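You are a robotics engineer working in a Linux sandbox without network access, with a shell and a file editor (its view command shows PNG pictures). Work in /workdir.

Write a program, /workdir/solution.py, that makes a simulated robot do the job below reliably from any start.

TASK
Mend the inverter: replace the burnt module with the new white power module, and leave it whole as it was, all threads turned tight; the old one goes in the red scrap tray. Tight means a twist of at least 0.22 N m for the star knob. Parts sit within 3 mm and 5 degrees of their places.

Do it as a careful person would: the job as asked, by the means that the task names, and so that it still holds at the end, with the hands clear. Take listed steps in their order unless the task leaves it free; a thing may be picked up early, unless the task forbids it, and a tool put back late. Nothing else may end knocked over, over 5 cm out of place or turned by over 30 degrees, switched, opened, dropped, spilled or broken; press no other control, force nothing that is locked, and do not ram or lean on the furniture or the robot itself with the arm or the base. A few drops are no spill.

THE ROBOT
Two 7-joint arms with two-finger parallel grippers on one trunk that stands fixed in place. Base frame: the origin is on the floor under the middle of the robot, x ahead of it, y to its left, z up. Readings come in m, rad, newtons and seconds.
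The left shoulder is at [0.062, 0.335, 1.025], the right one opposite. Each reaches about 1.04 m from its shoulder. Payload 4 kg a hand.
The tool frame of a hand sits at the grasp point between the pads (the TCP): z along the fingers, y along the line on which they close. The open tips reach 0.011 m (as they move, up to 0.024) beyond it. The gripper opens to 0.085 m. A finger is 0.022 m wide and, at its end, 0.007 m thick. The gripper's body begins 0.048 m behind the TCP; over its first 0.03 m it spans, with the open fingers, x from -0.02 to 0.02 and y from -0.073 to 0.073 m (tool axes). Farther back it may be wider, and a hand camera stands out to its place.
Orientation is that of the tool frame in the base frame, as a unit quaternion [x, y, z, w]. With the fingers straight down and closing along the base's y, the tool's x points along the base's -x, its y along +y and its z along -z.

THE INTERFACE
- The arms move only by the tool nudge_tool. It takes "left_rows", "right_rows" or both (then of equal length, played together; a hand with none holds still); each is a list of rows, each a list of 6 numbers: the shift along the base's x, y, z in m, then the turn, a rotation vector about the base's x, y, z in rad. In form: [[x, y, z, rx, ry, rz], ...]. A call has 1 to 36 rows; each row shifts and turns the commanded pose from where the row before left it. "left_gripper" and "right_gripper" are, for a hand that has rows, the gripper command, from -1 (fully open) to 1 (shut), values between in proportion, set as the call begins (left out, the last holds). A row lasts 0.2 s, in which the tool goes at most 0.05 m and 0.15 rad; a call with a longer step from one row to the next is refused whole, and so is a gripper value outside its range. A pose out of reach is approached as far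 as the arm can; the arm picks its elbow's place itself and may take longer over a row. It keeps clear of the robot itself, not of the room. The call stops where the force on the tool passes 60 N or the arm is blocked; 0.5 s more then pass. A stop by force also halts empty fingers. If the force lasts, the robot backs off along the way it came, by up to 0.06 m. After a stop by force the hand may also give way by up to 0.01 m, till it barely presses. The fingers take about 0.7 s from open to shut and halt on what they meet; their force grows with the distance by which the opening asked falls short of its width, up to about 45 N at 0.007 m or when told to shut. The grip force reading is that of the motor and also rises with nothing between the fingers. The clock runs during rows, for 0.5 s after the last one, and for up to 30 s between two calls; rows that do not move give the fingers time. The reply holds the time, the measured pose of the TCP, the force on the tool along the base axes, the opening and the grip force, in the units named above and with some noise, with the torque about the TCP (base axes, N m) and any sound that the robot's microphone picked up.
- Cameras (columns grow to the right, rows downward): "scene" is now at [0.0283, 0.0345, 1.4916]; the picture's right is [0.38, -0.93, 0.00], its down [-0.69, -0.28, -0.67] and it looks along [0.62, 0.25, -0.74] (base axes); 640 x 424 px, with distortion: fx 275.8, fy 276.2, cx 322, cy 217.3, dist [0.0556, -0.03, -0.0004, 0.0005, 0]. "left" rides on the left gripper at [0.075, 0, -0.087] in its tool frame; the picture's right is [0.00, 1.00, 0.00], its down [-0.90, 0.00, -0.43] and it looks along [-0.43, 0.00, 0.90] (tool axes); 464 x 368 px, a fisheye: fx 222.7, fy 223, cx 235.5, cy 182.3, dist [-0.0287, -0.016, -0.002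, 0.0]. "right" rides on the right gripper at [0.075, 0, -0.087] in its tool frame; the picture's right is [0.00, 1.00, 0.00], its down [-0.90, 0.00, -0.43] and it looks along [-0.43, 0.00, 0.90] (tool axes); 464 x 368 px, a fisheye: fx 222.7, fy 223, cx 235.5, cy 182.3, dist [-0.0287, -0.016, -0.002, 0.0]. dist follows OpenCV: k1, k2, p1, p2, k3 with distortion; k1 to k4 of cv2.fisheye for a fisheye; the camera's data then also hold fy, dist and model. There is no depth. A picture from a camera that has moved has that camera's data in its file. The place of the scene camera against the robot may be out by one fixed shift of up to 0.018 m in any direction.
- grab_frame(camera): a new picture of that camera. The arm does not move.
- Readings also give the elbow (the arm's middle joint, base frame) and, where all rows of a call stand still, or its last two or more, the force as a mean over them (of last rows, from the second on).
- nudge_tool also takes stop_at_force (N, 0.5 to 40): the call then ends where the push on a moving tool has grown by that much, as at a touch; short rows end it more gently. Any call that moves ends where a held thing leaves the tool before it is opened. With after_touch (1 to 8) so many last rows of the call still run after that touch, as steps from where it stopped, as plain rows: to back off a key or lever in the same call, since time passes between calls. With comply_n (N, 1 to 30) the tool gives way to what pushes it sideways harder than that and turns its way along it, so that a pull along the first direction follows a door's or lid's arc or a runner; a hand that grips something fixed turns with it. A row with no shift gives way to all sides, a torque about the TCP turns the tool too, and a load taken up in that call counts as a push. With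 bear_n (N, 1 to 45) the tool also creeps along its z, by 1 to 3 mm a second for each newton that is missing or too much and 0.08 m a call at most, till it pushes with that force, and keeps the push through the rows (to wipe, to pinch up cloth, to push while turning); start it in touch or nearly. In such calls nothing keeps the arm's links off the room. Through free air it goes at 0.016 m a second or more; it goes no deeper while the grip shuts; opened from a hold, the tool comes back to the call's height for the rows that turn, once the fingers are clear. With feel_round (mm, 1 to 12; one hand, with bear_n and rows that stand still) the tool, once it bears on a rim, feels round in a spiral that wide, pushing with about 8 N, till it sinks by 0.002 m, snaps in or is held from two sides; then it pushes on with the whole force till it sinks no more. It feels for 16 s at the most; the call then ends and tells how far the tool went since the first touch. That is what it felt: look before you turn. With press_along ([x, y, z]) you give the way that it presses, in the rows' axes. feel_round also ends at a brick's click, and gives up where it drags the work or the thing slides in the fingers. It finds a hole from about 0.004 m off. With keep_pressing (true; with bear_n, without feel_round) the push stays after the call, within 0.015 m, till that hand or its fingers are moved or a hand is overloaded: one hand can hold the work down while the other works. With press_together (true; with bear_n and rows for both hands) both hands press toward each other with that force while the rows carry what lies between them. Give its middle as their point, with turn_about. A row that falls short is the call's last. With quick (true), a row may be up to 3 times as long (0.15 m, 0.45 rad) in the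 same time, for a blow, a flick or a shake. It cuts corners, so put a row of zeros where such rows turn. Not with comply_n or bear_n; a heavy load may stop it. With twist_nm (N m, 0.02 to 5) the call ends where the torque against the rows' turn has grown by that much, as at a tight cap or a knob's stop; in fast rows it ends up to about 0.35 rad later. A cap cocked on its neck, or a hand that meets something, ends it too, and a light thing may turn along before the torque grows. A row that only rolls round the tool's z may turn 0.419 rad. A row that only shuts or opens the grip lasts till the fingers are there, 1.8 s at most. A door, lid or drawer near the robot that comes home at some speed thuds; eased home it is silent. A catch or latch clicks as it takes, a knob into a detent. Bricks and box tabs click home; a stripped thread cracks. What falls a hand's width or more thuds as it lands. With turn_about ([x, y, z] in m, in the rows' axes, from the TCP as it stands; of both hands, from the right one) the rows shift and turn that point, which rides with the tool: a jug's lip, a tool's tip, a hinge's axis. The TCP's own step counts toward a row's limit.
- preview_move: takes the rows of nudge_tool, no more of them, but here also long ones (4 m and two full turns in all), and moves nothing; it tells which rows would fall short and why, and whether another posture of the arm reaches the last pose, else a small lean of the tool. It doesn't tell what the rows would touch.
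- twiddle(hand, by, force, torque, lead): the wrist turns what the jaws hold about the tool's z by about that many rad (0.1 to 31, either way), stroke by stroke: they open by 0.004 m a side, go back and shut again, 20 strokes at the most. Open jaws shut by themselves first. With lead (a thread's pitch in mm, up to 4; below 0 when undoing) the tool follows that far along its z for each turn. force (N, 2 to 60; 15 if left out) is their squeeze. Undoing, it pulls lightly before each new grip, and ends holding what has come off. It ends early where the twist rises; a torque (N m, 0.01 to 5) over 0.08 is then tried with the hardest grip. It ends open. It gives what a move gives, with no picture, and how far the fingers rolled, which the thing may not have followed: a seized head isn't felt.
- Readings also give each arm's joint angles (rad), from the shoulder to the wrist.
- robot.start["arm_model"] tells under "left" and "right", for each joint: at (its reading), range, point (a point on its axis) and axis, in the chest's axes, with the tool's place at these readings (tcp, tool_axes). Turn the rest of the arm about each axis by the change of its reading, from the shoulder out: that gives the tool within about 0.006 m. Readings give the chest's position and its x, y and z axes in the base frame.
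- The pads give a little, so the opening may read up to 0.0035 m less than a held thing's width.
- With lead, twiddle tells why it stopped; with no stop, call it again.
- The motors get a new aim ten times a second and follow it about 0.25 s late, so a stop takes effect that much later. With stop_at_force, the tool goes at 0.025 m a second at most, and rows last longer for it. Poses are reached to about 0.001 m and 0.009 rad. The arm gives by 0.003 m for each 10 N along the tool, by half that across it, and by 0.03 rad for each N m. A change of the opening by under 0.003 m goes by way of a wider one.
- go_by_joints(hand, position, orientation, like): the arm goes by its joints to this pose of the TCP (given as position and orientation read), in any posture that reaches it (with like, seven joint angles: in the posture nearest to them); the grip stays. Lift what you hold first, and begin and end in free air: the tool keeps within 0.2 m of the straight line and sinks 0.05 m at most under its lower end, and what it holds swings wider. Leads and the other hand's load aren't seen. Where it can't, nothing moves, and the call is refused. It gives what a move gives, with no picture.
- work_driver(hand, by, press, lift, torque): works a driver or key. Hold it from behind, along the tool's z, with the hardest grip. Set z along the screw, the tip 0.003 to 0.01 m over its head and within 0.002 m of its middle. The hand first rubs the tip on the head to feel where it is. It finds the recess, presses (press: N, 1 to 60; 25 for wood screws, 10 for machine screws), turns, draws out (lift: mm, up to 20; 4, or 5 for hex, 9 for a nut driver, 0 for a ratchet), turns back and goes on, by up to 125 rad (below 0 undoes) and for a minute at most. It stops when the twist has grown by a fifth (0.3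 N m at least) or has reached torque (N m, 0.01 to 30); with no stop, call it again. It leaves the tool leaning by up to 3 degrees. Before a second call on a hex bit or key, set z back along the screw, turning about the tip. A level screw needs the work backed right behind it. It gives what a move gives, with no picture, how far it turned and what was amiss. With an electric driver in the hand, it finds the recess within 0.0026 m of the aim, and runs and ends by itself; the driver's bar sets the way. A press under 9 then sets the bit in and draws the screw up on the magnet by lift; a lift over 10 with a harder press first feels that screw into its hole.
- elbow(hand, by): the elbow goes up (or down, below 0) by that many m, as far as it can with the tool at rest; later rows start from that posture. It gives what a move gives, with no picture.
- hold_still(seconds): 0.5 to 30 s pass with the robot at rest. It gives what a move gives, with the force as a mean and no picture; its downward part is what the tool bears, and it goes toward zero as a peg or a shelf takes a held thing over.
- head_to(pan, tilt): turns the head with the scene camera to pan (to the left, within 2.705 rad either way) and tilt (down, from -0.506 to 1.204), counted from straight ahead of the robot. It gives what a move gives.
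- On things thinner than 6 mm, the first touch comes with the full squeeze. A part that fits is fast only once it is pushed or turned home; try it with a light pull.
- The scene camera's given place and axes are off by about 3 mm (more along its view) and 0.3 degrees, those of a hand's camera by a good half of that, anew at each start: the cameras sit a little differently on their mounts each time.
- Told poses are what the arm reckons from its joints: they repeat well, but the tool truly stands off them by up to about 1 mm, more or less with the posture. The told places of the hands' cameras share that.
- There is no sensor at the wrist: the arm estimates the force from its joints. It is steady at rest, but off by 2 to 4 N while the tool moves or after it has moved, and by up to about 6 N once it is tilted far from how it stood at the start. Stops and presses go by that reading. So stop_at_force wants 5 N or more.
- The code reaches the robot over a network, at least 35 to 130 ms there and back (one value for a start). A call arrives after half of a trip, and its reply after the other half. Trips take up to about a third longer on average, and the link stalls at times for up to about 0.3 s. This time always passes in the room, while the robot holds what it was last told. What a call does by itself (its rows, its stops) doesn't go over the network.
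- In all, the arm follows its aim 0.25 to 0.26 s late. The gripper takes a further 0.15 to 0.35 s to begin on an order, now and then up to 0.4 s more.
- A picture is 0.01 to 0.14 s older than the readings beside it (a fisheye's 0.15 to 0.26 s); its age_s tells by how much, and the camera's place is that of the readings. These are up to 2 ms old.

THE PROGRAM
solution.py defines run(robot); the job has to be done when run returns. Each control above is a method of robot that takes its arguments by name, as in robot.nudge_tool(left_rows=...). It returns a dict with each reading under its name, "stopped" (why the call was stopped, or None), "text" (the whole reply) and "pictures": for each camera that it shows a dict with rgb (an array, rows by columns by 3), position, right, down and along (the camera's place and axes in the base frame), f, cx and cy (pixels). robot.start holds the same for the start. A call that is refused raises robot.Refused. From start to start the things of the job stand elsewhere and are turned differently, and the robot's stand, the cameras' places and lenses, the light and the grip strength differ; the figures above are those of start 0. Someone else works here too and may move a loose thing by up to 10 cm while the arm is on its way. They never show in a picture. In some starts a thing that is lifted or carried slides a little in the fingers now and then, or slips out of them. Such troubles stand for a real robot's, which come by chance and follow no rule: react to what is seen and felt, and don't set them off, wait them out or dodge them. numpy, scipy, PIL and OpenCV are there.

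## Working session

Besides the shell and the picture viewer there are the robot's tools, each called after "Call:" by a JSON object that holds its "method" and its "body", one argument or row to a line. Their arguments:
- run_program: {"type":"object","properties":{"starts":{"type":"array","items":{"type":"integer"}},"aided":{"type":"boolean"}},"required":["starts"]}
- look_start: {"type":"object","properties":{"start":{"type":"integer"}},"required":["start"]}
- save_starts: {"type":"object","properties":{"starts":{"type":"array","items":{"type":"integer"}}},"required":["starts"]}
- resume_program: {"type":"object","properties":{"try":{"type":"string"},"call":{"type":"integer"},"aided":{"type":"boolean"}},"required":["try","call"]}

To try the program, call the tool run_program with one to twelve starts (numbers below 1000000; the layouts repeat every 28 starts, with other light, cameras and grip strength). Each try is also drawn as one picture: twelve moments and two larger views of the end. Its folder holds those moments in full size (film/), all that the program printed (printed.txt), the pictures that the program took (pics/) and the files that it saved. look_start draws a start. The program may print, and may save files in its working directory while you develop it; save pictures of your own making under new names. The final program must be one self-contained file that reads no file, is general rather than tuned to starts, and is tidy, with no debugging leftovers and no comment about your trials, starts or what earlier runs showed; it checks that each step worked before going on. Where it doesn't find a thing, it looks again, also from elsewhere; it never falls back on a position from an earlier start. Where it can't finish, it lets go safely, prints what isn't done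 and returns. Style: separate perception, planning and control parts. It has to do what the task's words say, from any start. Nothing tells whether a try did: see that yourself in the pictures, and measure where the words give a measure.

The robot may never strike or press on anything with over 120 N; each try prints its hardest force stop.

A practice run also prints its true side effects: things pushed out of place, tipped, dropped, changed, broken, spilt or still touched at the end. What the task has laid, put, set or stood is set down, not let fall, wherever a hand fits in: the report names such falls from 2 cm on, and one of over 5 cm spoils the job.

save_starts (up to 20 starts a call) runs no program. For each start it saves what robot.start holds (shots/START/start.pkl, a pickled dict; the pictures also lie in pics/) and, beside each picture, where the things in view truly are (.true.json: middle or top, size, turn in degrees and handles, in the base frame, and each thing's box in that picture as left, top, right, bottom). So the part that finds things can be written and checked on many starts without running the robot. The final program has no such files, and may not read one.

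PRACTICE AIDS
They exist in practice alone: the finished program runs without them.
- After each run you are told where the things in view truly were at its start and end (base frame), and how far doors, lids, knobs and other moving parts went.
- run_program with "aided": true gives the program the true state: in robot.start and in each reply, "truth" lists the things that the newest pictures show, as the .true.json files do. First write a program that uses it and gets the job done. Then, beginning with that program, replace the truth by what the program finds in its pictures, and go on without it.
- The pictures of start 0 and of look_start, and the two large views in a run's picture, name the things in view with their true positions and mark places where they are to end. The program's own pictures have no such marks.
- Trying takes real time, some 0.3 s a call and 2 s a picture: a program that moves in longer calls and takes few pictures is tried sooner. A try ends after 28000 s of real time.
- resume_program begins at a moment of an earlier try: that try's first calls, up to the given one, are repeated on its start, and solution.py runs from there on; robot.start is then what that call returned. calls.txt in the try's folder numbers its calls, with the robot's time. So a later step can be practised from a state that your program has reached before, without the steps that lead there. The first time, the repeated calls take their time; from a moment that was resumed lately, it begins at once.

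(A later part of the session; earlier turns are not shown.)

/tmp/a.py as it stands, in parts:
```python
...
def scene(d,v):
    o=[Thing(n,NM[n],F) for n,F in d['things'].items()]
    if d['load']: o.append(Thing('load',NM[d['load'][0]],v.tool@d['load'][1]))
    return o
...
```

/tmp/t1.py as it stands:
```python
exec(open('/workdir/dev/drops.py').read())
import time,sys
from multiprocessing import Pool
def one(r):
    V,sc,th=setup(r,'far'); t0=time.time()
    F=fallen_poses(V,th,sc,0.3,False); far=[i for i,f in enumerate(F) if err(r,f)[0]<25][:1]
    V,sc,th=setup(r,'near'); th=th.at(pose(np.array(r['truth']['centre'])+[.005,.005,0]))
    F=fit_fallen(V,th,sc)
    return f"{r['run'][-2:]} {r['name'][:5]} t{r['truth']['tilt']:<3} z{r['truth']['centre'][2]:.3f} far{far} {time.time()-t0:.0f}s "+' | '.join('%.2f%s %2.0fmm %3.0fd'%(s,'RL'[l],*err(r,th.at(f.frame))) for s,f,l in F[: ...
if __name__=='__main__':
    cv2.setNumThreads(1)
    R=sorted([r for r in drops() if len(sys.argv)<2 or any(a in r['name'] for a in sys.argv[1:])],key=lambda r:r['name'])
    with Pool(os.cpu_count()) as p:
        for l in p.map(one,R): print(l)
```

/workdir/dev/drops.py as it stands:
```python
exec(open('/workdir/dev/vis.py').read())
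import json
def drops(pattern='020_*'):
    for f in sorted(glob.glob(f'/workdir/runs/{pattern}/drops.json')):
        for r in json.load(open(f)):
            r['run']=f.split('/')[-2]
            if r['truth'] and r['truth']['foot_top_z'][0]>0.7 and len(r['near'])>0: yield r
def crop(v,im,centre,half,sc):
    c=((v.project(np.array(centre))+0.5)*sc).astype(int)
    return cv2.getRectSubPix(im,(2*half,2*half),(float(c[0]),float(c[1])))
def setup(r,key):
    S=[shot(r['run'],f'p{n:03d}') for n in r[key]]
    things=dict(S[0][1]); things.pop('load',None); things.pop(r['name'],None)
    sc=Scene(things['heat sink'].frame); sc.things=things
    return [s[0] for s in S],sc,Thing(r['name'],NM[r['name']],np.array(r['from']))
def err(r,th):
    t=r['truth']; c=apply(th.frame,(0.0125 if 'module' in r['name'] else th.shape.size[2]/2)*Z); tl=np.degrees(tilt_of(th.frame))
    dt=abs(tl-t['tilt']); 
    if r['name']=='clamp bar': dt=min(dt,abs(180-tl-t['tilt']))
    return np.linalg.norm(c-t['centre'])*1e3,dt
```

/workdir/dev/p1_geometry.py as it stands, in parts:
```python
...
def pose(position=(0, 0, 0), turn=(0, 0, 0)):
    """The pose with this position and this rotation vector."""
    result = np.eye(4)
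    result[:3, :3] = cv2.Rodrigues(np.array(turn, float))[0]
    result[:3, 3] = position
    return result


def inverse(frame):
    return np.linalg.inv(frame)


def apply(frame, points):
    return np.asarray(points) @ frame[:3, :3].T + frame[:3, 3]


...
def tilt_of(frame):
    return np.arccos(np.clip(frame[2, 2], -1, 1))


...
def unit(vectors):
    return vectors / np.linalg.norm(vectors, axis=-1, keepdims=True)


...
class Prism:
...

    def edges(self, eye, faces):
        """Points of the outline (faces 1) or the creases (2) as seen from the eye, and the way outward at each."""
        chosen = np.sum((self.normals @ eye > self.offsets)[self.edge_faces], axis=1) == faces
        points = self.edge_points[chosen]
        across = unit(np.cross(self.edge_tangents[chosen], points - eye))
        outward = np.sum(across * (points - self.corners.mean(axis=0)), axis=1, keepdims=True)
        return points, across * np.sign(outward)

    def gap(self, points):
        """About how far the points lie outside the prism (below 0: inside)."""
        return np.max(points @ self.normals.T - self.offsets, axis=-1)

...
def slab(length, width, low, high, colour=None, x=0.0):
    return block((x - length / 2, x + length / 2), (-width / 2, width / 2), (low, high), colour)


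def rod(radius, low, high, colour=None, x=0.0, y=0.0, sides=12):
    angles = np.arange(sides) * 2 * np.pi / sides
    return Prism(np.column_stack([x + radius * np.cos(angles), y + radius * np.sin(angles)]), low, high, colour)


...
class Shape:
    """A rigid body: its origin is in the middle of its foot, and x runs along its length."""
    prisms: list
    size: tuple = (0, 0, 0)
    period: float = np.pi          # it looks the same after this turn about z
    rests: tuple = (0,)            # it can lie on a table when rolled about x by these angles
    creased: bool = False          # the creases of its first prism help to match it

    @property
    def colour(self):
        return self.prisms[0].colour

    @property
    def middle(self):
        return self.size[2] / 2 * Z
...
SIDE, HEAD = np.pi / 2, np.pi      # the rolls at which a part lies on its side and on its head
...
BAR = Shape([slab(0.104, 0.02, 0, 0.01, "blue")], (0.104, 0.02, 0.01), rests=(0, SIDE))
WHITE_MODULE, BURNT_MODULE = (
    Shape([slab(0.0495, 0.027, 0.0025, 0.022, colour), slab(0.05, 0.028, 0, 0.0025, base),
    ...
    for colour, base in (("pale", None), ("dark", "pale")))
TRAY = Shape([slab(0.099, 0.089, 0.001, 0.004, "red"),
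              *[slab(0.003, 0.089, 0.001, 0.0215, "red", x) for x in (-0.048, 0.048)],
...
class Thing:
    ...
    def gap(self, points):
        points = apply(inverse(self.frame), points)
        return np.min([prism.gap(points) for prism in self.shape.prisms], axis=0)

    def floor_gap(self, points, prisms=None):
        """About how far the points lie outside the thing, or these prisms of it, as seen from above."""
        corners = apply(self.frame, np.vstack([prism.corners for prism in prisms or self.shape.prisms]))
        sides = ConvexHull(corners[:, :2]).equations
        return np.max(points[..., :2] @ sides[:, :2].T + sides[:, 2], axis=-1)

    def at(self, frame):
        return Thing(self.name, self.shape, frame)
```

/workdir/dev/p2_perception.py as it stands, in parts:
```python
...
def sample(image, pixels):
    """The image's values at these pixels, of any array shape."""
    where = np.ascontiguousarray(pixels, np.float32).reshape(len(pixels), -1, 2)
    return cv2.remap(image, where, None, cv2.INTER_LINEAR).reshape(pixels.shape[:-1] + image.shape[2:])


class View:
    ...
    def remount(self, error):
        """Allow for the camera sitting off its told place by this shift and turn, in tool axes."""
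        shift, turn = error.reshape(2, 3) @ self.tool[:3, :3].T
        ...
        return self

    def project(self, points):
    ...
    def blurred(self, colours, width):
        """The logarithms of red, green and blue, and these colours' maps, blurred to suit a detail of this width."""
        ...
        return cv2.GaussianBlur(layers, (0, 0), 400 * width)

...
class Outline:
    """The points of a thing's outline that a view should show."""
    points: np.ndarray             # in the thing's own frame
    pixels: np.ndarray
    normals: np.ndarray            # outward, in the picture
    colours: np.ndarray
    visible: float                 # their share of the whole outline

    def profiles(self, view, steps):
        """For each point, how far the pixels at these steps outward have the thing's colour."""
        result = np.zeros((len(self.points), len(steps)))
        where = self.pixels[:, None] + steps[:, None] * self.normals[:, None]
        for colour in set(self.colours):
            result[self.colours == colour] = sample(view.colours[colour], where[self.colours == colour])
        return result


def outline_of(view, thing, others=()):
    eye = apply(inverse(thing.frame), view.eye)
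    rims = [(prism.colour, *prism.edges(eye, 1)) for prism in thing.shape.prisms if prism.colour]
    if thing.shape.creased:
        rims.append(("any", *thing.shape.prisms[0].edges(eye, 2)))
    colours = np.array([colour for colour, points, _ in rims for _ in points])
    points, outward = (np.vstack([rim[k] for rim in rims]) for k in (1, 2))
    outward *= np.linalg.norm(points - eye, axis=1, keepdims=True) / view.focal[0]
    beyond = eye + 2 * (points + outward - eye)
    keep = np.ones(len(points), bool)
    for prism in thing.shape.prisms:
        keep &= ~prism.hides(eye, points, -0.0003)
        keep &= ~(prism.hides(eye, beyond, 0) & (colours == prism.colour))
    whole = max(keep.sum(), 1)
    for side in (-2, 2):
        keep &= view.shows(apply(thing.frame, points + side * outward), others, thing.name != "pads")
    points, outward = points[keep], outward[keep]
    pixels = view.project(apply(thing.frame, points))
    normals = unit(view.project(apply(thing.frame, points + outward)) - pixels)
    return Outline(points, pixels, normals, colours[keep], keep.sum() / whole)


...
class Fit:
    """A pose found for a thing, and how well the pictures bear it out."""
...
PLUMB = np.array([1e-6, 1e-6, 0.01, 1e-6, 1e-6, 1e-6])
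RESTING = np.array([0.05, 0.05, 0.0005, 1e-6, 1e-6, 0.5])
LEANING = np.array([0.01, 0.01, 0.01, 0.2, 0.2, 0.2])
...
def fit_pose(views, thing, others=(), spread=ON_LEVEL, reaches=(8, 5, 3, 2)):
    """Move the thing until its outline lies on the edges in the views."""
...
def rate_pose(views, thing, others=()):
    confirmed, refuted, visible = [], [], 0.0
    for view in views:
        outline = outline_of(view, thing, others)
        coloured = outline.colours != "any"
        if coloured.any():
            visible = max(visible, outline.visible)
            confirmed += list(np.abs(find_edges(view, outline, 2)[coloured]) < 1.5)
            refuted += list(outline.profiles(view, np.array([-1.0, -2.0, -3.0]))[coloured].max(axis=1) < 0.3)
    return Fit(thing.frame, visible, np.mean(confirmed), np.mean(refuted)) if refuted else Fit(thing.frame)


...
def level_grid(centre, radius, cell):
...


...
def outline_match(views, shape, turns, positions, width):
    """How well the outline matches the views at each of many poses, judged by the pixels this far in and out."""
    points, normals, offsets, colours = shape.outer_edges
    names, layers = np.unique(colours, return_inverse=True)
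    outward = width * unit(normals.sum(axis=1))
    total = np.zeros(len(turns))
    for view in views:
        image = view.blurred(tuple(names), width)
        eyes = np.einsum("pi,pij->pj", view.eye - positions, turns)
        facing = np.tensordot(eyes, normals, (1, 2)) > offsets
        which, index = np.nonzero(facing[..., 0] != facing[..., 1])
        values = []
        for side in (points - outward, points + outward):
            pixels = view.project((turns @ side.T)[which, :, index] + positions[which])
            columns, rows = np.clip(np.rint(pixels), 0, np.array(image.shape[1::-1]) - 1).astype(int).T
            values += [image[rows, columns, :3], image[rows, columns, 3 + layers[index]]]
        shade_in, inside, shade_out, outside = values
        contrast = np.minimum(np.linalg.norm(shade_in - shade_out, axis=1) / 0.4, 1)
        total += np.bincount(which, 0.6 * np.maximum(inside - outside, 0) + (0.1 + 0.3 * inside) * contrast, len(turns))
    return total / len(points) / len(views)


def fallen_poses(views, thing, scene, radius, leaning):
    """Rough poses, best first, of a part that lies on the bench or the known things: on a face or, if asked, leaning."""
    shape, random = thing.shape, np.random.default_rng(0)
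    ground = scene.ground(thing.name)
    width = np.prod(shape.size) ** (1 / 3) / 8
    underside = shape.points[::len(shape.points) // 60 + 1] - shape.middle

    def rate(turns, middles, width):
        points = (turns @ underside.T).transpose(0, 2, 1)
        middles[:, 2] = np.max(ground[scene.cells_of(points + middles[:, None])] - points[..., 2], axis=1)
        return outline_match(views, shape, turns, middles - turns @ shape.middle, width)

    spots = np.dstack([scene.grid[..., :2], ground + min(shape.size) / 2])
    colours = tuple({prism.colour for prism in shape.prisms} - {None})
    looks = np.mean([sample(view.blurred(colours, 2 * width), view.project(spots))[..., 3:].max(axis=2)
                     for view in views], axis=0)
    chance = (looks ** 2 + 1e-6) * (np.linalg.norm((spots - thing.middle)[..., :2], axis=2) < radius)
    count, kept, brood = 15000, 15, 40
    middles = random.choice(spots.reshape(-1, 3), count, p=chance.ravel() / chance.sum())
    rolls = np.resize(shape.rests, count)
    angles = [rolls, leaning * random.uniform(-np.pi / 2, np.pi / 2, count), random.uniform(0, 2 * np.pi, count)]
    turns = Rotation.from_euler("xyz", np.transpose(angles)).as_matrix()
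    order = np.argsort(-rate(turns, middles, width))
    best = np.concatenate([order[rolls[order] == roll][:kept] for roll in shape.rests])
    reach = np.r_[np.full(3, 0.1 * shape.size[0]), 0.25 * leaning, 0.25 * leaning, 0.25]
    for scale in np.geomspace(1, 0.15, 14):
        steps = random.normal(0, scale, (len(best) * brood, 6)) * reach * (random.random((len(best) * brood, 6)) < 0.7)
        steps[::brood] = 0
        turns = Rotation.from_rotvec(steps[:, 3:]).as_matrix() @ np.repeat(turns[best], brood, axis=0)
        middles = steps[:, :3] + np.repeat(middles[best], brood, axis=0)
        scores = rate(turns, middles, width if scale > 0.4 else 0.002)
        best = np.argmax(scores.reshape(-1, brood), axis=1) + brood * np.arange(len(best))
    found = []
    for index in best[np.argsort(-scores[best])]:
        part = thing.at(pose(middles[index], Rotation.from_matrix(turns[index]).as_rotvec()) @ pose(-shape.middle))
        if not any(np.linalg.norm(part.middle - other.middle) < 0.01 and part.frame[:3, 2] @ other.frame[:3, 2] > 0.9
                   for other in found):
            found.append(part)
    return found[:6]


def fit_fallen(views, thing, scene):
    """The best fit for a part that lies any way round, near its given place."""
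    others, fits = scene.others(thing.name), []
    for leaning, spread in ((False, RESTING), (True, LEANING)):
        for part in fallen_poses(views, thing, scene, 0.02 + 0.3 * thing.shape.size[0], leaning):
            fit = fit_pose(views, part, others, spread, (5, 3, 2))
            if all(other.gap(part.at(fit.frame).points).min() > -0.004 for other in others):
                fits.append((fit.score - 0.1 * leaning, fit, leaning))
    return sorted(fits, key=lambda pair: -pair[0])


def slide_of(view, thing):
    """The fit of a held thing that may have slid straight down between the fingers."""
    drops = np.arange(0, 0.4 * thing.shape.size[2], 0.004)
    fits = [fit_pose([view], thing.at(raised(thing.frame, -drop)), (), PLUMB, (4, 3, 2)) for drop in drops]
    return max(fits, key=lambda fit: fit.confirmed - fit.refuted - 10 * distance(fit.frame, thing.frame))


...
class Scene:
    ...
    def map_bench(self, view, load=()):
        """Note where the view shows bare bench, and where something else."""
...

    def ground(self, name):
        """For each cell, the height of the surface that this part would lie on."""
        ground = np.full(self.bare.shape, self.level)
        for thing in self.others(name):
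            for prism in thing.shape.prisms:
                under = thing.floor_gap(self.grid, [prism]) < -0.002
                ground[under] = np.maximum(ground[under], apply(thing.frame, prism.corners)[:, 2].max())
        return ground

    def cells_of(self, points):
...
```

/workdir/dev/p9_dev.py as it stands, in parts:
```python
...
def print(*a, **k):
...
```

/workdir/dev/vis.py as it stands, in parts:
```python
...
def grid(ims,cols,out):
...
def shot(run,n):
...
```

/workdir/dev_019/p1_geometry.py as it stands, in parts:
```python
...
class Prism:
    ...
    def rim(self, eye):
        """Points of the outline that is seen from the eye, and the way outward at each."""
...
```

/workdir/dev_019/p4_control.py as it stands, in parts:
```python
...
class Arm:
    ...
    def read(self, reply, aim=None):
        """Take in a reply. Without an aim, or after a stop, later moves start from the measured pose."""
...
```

View /tmp/a.png

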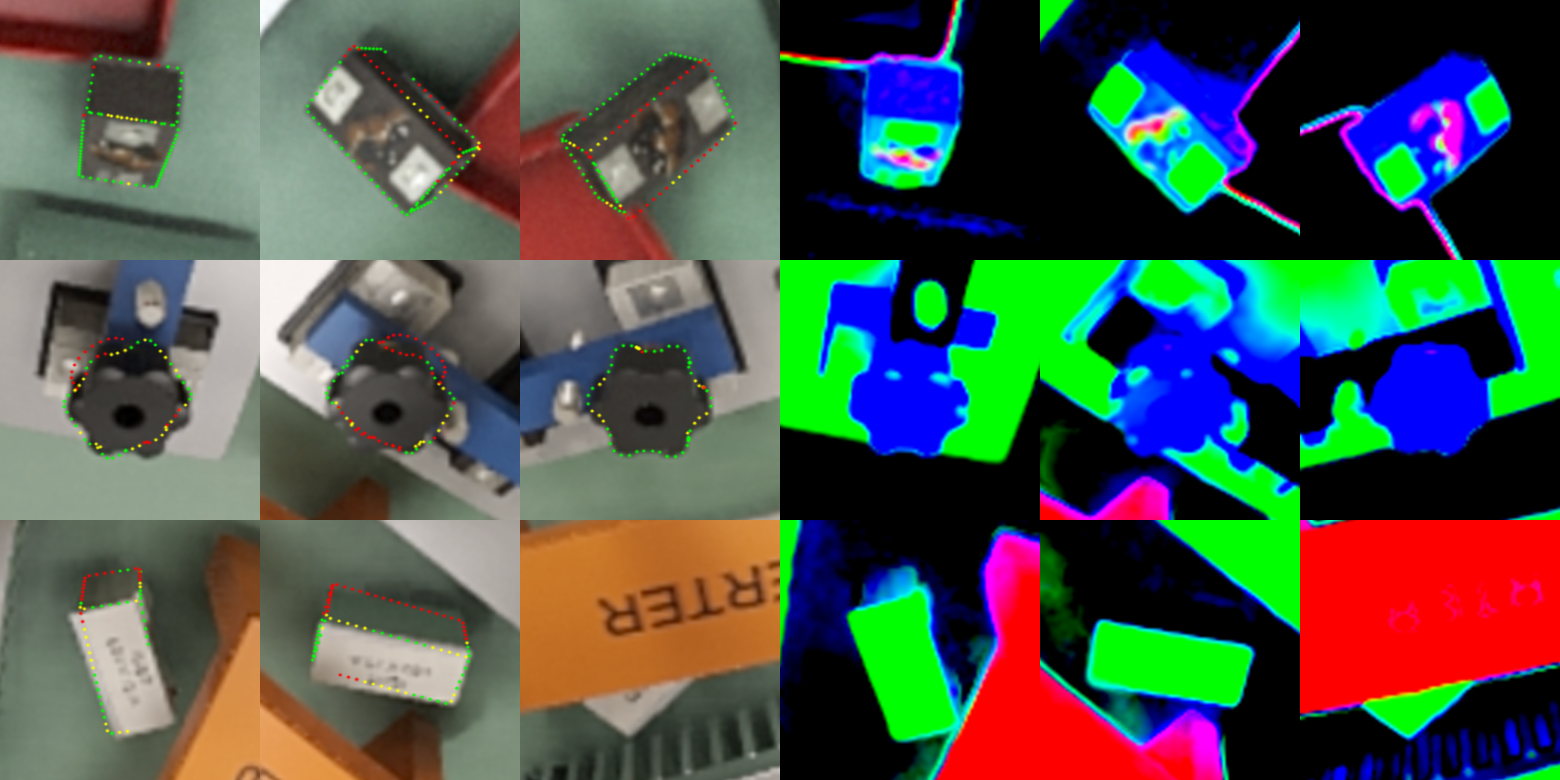

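```bash
cd /workdir && python3 - <<'E'
p='dev/p1_geometry.py'; s=open(p).read()
a=s.index("    def edges(self, eye, faces)"); b=s.index("    def gap(self, points):")
s=s[:a]+'''    def edges(self, eye, faces):
        """The outline (faces 1) or the creases (2) seen from the eye: points, the way outward, the faces' normals."""
        facing = (self.normals @ eye > self.offsets)[self.edge_faces]
        chosen = facing.sum(axis=1) == faces
        points = self.edge_points[chosen]
        across = unit(np.cross(self.edge_tangents[chosen], points - eye))
        outward = np.sum(across * (points - self.corners.mean(axis=0)), axis=1, keepdims=True)
        return points, across * np.sign(outward), (self.normals[self.edge_faces] * facing[..., None])[chosen]

'''+s[b:]
s=s.replace("    creased: bool = False          # the creases of its first prism help to match it","    white: bool = False            # its sides take on the colour of what is round it: only its upper face is sure")
a=s.index("WHITE_MODULE, BURNT_MODULE = ("); b=s.index("TRAY = Shape(")
s=s[:a]+'''TERMINALS = [rod(0.003, 0.022, 0.025, x=x, sides=6) for x in (-0.018, 0.018)]
WHITE_MODULE = Shape([slab(0.0495, 0.027, 0.0005, 0.022, "pale"), *TERMINALS],
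                     (0.05, 0.028, 0.022), rests=(0, SIDE, HEAD), white=True)
BURNT_MODULE = Shape([slab(0.0495, 0.027, 0.0025, 0.022, "dark"), slab(0.05, 0.028, 0, 0.0025, "pale"), *TERMINALS],
                     (0.05, 0.028, 0.022), rests=(0, SIDE, HEAD))
'''+s[b:]
open(p,'w').write(s)

p='dev/p2_perception.py'; s=open(p).read()
s=s.replace("""    colours: np.ndarray
    visible""","""    colours: np.ndarray
    sure: np.ndarray               # which of them must show if the pose is right
    visible""")
s=s.replace("if thing.shape.creased:","if thing.shape.white:")
s=s.replace("for colour, points, _ in rims for _ in points])","for colour, points, *_ in rims for _ in points])")
s=s.replace("    points, outward = (np.vstack([rim[k] for rim in rims]) for k in (1, 2))\n","    points, outward, faces = (np.vstack([rim[k] for rim in rims]) for k in (1, 2, 3))\n    sure = np.max(faces @ thing.frame[2, :3], axis=1) > (0.6 if thing.shape.white else -2)\n")
s=s.replace("colours[keep], keep.sum() / whole)","colours[keep], sure[keep], keep.sum() / whole)")
s=s.replace('''        coloured = outline.colours != "any"
        if coloured.any():''','''        if outline.sure.any():''')
s=s.replace("[coloured]","[outline.sure]")
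s=s.replace("    outward = width * unit(normals.sum(axis=1))\n","    outward = width * normals[:, ::-1]\n")
s=s.replace("""        facing = np.tensordot(eyes, normals, (1, 2)) > offsets
        which, index = np.nonzero(facing[..., 0] != facing[..., 1])
""","""        which, index, face = np.nonzero(np.tensordot(eyes, normals, (1, 2)) > offsets)
""")
s=s.replace("""        for side in (points - outward, points + outward):
            pixels = view.project((turns @ side.T)[which, :, index] + positions[which])
""","""        for side in (points[:, None] - outward, points[:, None] + outward):
            pixels = view.project(np.tensordot(turns, side, (2, 2))[which, :, index, face] + positions[which])
""")
s=s.replace("""            if all(other.gap(part.at(fit.frame).points).min() > -0.004 for other in others):
""","""            gap = min(other.gap(part.at(fit.frame).points).min() for other in others)
            if -0.005 < gap < (0.004 if leaning else np.inf):
""")
open(p,'w').write(s)
E
export OMP_NUM_THREADS=1 OPENBLAS_NUM_THREADS=1; python3 /tmp/t1.py knob new burnt bar; python3 - <<'E'
exec(open('/workdir/dev/drops.py').read())
for r in drops('020_start35'):
    if r['name']=='knob':
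        V,sc,th=setup(r,'near'); t=r['truth']; th=th.at(pose(np.array(t['centre'])+[.005,.005,0]))
        for p in fallen_poses(V,th,sc,.03,False): print(p.frame[:3,3],np.degrees(tilt_of(p.frame)))
        print({k:v.frame[:3,3] for k,v in sc.things.items()})
E
```

```text
28 burnt t90  z0.758 far[] 9s 0.59R  2mm   0d | 0.50L  2mm   2d | -0.12R  4mm  90d
30 burnt t0   z0.756 far[0] 9s 0.59R  4mm   0d | 0.40L  4mm   2d | 0.25L  3mm 174d
32 burnt t0   z0.756 far[0] 9s 0.58R  1mm   0d | 0.42L  1mm   2d | 0.12R  2mm  90d
33 burnt t32  z0.763 far[0] 9s 0.38L  3mm 112d | 0.10L  3mm  48d | 0.01R  6mm  32d
35 burnt t180 z0.752 far[] 9s 0.95R  1mm   0d | 0.06R  5mm  90d | -0.20R  3mm  90d
37 burnt t0   z0.756 far[0] 9s 0.69R  1mm   0d | 0.59L  1mm   3d | 0.18R  3mm 180d
38 burnt t90  z0.758 far[0] 9s 0.57R  1mm   0d | 0.51L  1mm   1d | 0.47L  8mm  26d
39 burnt t90  z0.754 far[0] 10s 0.56R  2mm   0d | 0.10R  5mm  90d | 0.08L 15mm  36d
28 clamp t0   z0.745 far[0] 7s 0.84R  1mm   0d | 0.52R  5mm  90d | 0.51R  5mm  90d
30 clamp t180 z0.745 far[0] 8s 0.78R  2mm   0d | 0.28R  6mm  90d | 0.28R  6mm  90d
32 clamp t180 z0.745 far[0] 8s 0.87R  1mm   0d | 0.42R  4mm  90d | 0.41R  4mm  90d
33 clamp t0   z0.745 far[0] 8s 0.82R  1mm   0d | 0.34R  5mm  90d | 0.34R  5mm  90d
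34 clamp t0   z0.745 far[0] 8s 0.94R  0mm   0d | 0.41R  5mm  90d | 0.41R  5mm  90d
38 clamp t90  z0.750 far[0] 8s 0.92R  2mm   0d | 0.92R  2mm   0d | -0.18R  5mm  90d
39 clamp t0   z0.745 far[0] 8s 0.84L  1mm  15d | 0.82R  0mm   0d | 0.74L  0mm   3d
28 knob t54  z0.755 far[0] 10s 0.62R  2mm   0d | 0.62R  3mm   0d | 0.53L  2mm   3d
30 knob t57  z0.755 far[0] 6s 0.83R  3mm   3d | 0.71R 11mm  57d | 0.46R  6mm   3d
31 knob t0   z0.826 far[0] 11s 0.77R  0mm   0d | 0.70L  1mm   1d | 0.25L  4mm  35d
32 knob t53  z0.755 far[0] 11s 0.68R  2mm   1d | 0.66L  1mm   1d | 0.65L  1mm   1d
34 knob t90  z0.756 far[0] 6s 0.49R  9mm  36d | 0.42R  9mm  36d | 0.37R  2mm   0d
35 knob t0   z0.826 far[0] 11s 0.79R  1mm   0d | 0.72L  1mm   1d | 0.72L  1mm   2d
36 knob t180 z0.751 far[] 10s 0.62R  1mm   0d | 0.35R  7mm 180d | -0.06R  2mm 126d
37 knob t55  z0.754 far[0] 10s 0.76R  1mm   1d | 0.15R  9mm  55d | 0.09R  2mm  35d
38 knob t180 z0.751 far[0] 6s 0.60R  2mm   0d | 0.37R  7mm 180d | 0.31R  2mm 126d
39 knob t180 z0.751 far[0] 11s 0.63R  1mm   0d | 0.42R  7mm 180d | -0.06R  3mm 126d
28 new m t0   z0.752 far[0] 7s 1.00R  3mm 180d | 1.00R  1mm   0d | 0.62R  3mm  90d
31 new m t0   z0.795 far[] 8s 0.16L 49mm 122d | 0.09R 39mm 180d | 0.09R 38mm   0d
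32 new m t0   z0.802 far[0] 7s 0.62R  2mm 180d | 0.58R  1mm   0d | 0.50L  1mm   1d
33 new m t0   z0.752 far[0] 7s 0.96R  2mm   0d | 0.96R  2mm 180d | 0.46R  2mm  90d
35 new m t90  z0.754 far[] 8s -0.01L 73mm  46d | -0.04L 74mm  16d | -0.04R 66mm   0d
37 new m t0   z0.752 far[0] 7s 1.00R  2mm 180d | 1.00R  1mm   0d | 0.53R  2mm  90d
39 new m t0   z0.752 far[0] 6s 1.00R  2mm 180d | 1.00R  1mm   0d | 0.49R  4mm  90d
[0.6662 0.3626 0.8072] 0.0
[0.6642 0.3779 0.8205] 54.4309905374282
[0.6679 0.3621 0.8377] 180.0
[0.6803 0.3557 0.8205] 54.430990537428166
[0.6705 0.3503 0.8304] 89.99999999999999
[0.6784 0.3651 0.8304] 89.99999999999996
{'heat sink': array([0.6658, 0.3349, 0.7397]), 'clamp bar': array([0.6658, 0.3349, 0.8047]), 'module 0': array([0.6657, 0.2989, 0.7827]), 'module 1': array([0.6658, 0.3709, 0.7827]), 'scrap tray': array([0.7213, 0.1578, 0.7397]), 'new module': array([0.6035, 0.2059, 0.7397]), 'guard': array([0.5464, 0.3646, 0.7397])}
```

```bash
cd /workdir && python3 - <<'E'
p='dev/p2_perception.py'; s=open(p).read()
a=s.index("def fallen_poses"); b=s.index("def slide_of(")
s=s[:a]+'''def fallen_poses(views, thing, scene, radius, leaning):
    """Rough poses, best first, of a part that lies on the bench or the known things: on a face or, if asked, leaning."""
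    shape, random = thing.shape, np.random.default_rng(0)
    ground = scene.ground(thing.name)
    allowed = (np.linalg.norm((scene.grid - thing.middle)[..., :2], axis=2) < radius) * np.where(scene.unknown(0.03), 0.7, 1)
    width = np.prod(shape.size) ** (1 / 3) / 8
    underside = shape.points[::len(shape.points) // 60 + 1] - shape.middle

    def rate(turns, middles, width):
        points = (turns @ underside.T).transpose(0, 2, 1)
        middles[:, 2] = np.max(ground[scene.cells_of(points + middles[:, None])] - points[..., 2], axis=1)
        return outline_match(views, shape, turns, middles - turns @ shape.middle, width) * allowed[scene.cells_of(middles)]

    spots = np.dstack([scene.grid[..., :2], ground + min(shape.size) / 2])
    colours = tuple({prism.colour for prism in shape.prisms} - {None})
    looks = np.mean([sample(view.blurred(colours, 2 * width), view.project(spots))[..., 3:].max(axis=2)
                     for view in views], axis=0)
    chance = (looks ** 2 + 1e-6) * allowed ** 6
    count, kept, brood = 15000, 15, 30
    middles = random.choice(spots.reshape(-1, 3), count, p=chance.ravel() / chance.sum())
    rolls = np.resize(shape.rests, count)
    angles = [rolls, leaning * random.uniform(-np.pi / 2, np.pi / 2, count), random.uniform(0, 2 * np.pi, count)]
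    turns = Rotation.from_euler("xyz", np.transpose(angles)).as_matrix()
    order = np.argsort(-rate(turns, middles, width))
    squares = np.column_stack([rolls, middles[:, :2] // (radius / 5)])[order]
    order = order[np.sort(np.unique(squares, axis=0, return_index=True)[1])]
    best = np.concatenate([order[rolls[order] == roll][:kept] for roll in shape.rests])
    reach = np.r_[np.full(3, 0.1 * shape.size[0]), 0.25 * leaning, 0.25 * leaning, 0.25]
    for scale in np.geomspace(1, 0.15, 14):
        steps = random.normal(0, scale, (len(best) * brood, 6)) * reach * (random.random((len(best) * brood, 6)) < 0.7)
        steps[::brood] = 0
        turns = Rotation.from_rotvec(steps[:, 3:]).as_matrix() @ np.repeat(turns[best], brood, axis=0)
        middles = steps[:, :3] + np.repeat(middles[best], brood, axis=0)
        scores = rate(turns, middles, width if scale > 0.4 else 0.002)
        best = np.argmax(scores.reshape(-1, brood), axis=1) + brood * np.arange(len(best))
    return [thing.at(pose(middles[index], Rotation.from_matrix(turns[index]).as_rotvec()) @ pose(-shape.middle))
            for index in best[np.argsort(-scores[best])]]


def distinct(parts, apart, angle=np.pi):
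    """Those of the poses that lie this far from all before them, or lean at this angle to them."""
    kept = []
    for part in parts:
        if all(np.linalg.norm(part.middle - other.middle) > apart or tilt_of(inverse(other.frame) @ part.frame) > angle
               for other in kept):
            kept.append(part)
    return kept


def terminal_marks(views, module):
    """Above 0 if the views show the white module's terminals on its top rather than on its foot."""
    evidence = 0.0
    for sign, height in ((1, module.shape.size[2]), (-1, 0)):
        patches = [apply(module.frame, level_grid(np.array([x, 0, height]), 0.005, 0.001).reshape(-1, 3))
                   for x in (-0.017, 0, 0.017)]
        for view in views:
            facing = sign * unit(view.eye - module.middle) @ module.frame[:3, 2]
            if facing > 0.25:
                ends = [np.log(sample(view.rgb, view.project(patch)).sum(axis=1)).std() for patch in patches]
                MARKS.append((sign, round(facing, 2), np.round(ends, 3)))
                evidence += sign * facing * np.clip(min(ends[::2]) - ends[1] - 0.012, -0.012, 0.012)
    return evidence
MARKS = []


def fit_fallen(views, thing, scene):
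    """The best fit for a part that lies any way round, near its given place."""
    shape, others, fits = thing.shape, scene.others(thing.name), [(0, Fit(thing.frame))]
    for leaning, spread in ((False, RESTING), (True, LEANING)):
        for part in distinct(fallen_poses(views, thing, scene, 0.02 + 0.3 * shape.size[0], leaning), 0.01, 0.45)[:6]:
            fit = fit_pose(views, part, others, spread, (5, 3, 2))
            gap = min(other.gap(part.at(fit.frame).points).min() for other in others)
            if -0.005 < gap < (0.004 if leaning else np.inf):
                fits.append((fit.score - 0.15 * leaning, fit))
    fit = max(fits, key=lambda pair: pair[0])[1]
    if shape.white and terminal_marks(views, thing.at(fit.frame)) < 0:
        fit.frame = fit.frame @ pose(2 * shape.middle, np.pi * X)
    return fit


'''+s[b:]
s=s.replace("RESTING = np.array([0.05, 0.05, 0.0005,","RESTING = np.array([0.05, 0.05, 0.001,")
s=s.replace('''    def ground(self, name):''','''    def unknown(self, margin):
        """The cells that are not within the margin of the bare bench or of a known thing."""
        known = self.bare | np.any([thing.floor_gap(self.grid) < 0.005 for thing in self.others()], axis=0)
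        return ndimage.distance_transform_edt(~known) * self.CELL > margin

    def ground(self, name):''')
open(p,'w').write(s)
p='dev/drops.py'; s=open(p).read()
s=s.replace("    return [s[0] for s in S],sc,","""    for n in ('p008','p010','p012'):
        v,o,d=shot(r['run'],n); v.remount(S[0][2]['mount']); sc.map_bench(v)
    return [s[0] for s in S],sc,""")
open(p,'w').write(s)
E
cat > /tmp/t1.py <<'E'
exec(open('/workdir/dev/drops.py').read())
import time,sys
from multiprocessing import Pool
def one(r):
    V,sc,th=setup(r,'far'); t0=time.time(); MARKS.clear()
    F=distinct(fallen_poses(V,th,sc,0.3,False),0.04); far=[i for i,f in enumerate(F) if err(r,f)[0]<30][:1]
    V,sc,th=setup(r,'near'); th=th.at(pose(np.array(r['truth']['centre'])+[.005,.005,0]))
    f=fit_fallen(V,th,sc)
    return f"{r['run'][-2:]} {r['name'][:5]} t{r['truth']['tilt']:<3} far{far} "+'%.2f %2.0fmm %3.0fd'%(f.score,*err(r,th.at(f.frame)))+''.join(f' {a} {b} {c}' for a,b,c in MARKS)
if __name__=='__main__':
    cv2.setNumThreads(1)
    R=sorted([r for r in drops() if len(sys.argv)<2 or any(a in r['name'] for a in sys.argv[1:])],key=lambda r:r['name'])
    with Pool(os.cpu_count()) as p: L=p.map(one,R)
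    for i,l in enumerate(L): print(l,end='\n' if i%3==2 or len(l)>60 else '   ||  ')
E
export OMP_NUM_THREADS=1 OPENBLAS_NUM_THREADS=1; python3 /tmp/t1.py
```

```text
28 burnt t90  far[0] 0.58  2mm   0d   ||  30 burnt t0   far[0] 0.59  4mm   0d   ||  32 burnt t0   far[0] 0.58  1mm   0d
33 burnt t32  far[0] 0.48  3mm 112d   ||  35 burnt t180 far[0] 0.96  1mm   0d   ||  37 burnt t0   far[0] 0.71  1mm   0d
38 burnt t90  far[0] 0.56  1mm   0d   ||  39 burnt t90  far[0] 0.56  2mm   0d   ||  28 clamp t0   far[0] 0.84  1mm   0d
30 clamp t180 far[0] 0.78  2mm   0d   ||  32 clamp t180 far[0] 0.88  1mm   0d   ||  33 clamp t0   far[0] 0.82  1mm   0d
34 clamp t0   far[0] 0.93  0mm   0d   ||  38 clamp t90  far[0] 0.92  2mm   0d   ||  39 clamp t0   far[0] 0.83  0mm   0d
31 guard t0   far[0] 0.90  1mm   0d   ||  32 guard t90  far[0] 0.95  1mm   0d   ||  33 guard t86  far[0] 0.97  2mm   0d
34 guard t0   far[0] 0.90  1mm   0d   ||  35 guard t90  far[0] 0.96  1mm   0d   ||  36 guard t16  far[0] 0.98  1mm   0d
37 guard t180 far[0] 0.94  1mm   0d   ||  38 guard t43  far[0] 0.96  1mm   0d   ||  39 guard t90  far[0] 0.99  1mm   0d
28 knob t54  far[1] 0.63  2mm   0d   ||  30 knob t57  far[0] 0.86  2mm   3d   ||  31 knob t0   far[0] 0.79  0mm   0d
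32 knob t53  far[0] 0.69  2mm   1d   ||  34 knob t90  far[0] 0.49  9mm  36d   ||  35 knob t0   far[0] 0.82  1mm   0d
36 knob t180 far[0] 0.62  1mm   0d   ||  37 knob t55  far[0] 0.77  1mm   1d   ||  38 knob t180 far[0] 0.60  2mm   0d
39 knob t180 far[0] 0.63  1mm   0d   ||  28 new m t0   far[0] 1.00  1mm   0d -1 0.87 [0.079 0.013 0.073] -1 0.87 [0.09  0.012 0.094] -1 0.87 [0.069 0.006 0.062]
31 new m t0   far[] 0.32 49mm 122d 1 0.83 [0.237 0.161 0.102] 1 0.65 [0.196 0.203 0.13 ]
32 new m t0   far[0] 0.59  1mm   0d -1 0.81 [0.14  0.01  0.146] -1 0.81 [0.144 0.025 0.178] -1 0.81 [0.101 0.013 0.07 ]
33 new m t0   far[0] 0.96  2mm   0d -1 0.87 [0.06  0.006 0.056] -1 0.87 [0.113 0.008 0.109] -1 0.87 [0.065 0.011 0.127]
35 new m t90  far[] 0.00 12mm  90d 1 0.85 [0.561 0.226 0.027] 1 0.87 [0.335 0.102 0.288] 1 0.85 [0.025 0.37  0.216]
37 new m t0   far[0] 1.00  1mm   0d -1 0.87 [0.07  0.008 0.09 ] -1 0.88 [0.122 0.006 0.096] -1 0.87 [0.083 0.016 0.08 ]
39 new m t0   far[0] 1.00  1mm   0d -1 0.87 [0.107 0.012 0.099] -1 0.87 [0.101 0.013 0.122] -1 0.87 [0.099 0.01  0.071]
```

```bash
cd /workdir && ls && ls dev && wc -l dev/*.py && cat dev/build.sh
```

```text
dev
dev_017
dev_019
pics
runs
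shots
solution.py
start0
build.sh
colstat.py
data.py
drops.py
h_drop.py
lib.py
mont.py
p1_geometry.py
p2_perception.py
p3_planning.py
p4_control.py
p5_job.py
p9_dev.py
summ.py
vis.py
zoom.py
   21 dev/colstat.py
    7 dev/data.py
   22 dev/drops.py
   71 dev/h_drop.py
   46 dev/lib.py
   14 dev/mont.py
  269 dev/p1_geometry.py
  468 dev/p2_perception.py
  133 dev/p3_planning.py
  132 dev/p4_control.py
  476 dev/p5_job.py
   64 dev/p9_dev.py
   20 dev/summ.py
   60 dev/vis.py
   10 dev/zoom.py
 1813 total
#!/bin/bash
# build.sh dev|final
cd /workdir/dev; cat p1_geometry.py p2_perception.py p3_planning.py p4_control.py p5_job.py > ../solution.py
[ "$1" = dev ] && cat p9_dev.py >> ../solution.py
python3 -m py_compile ../solution.py && wc -l ../solution.py; rm -rf ../__pycache__
```

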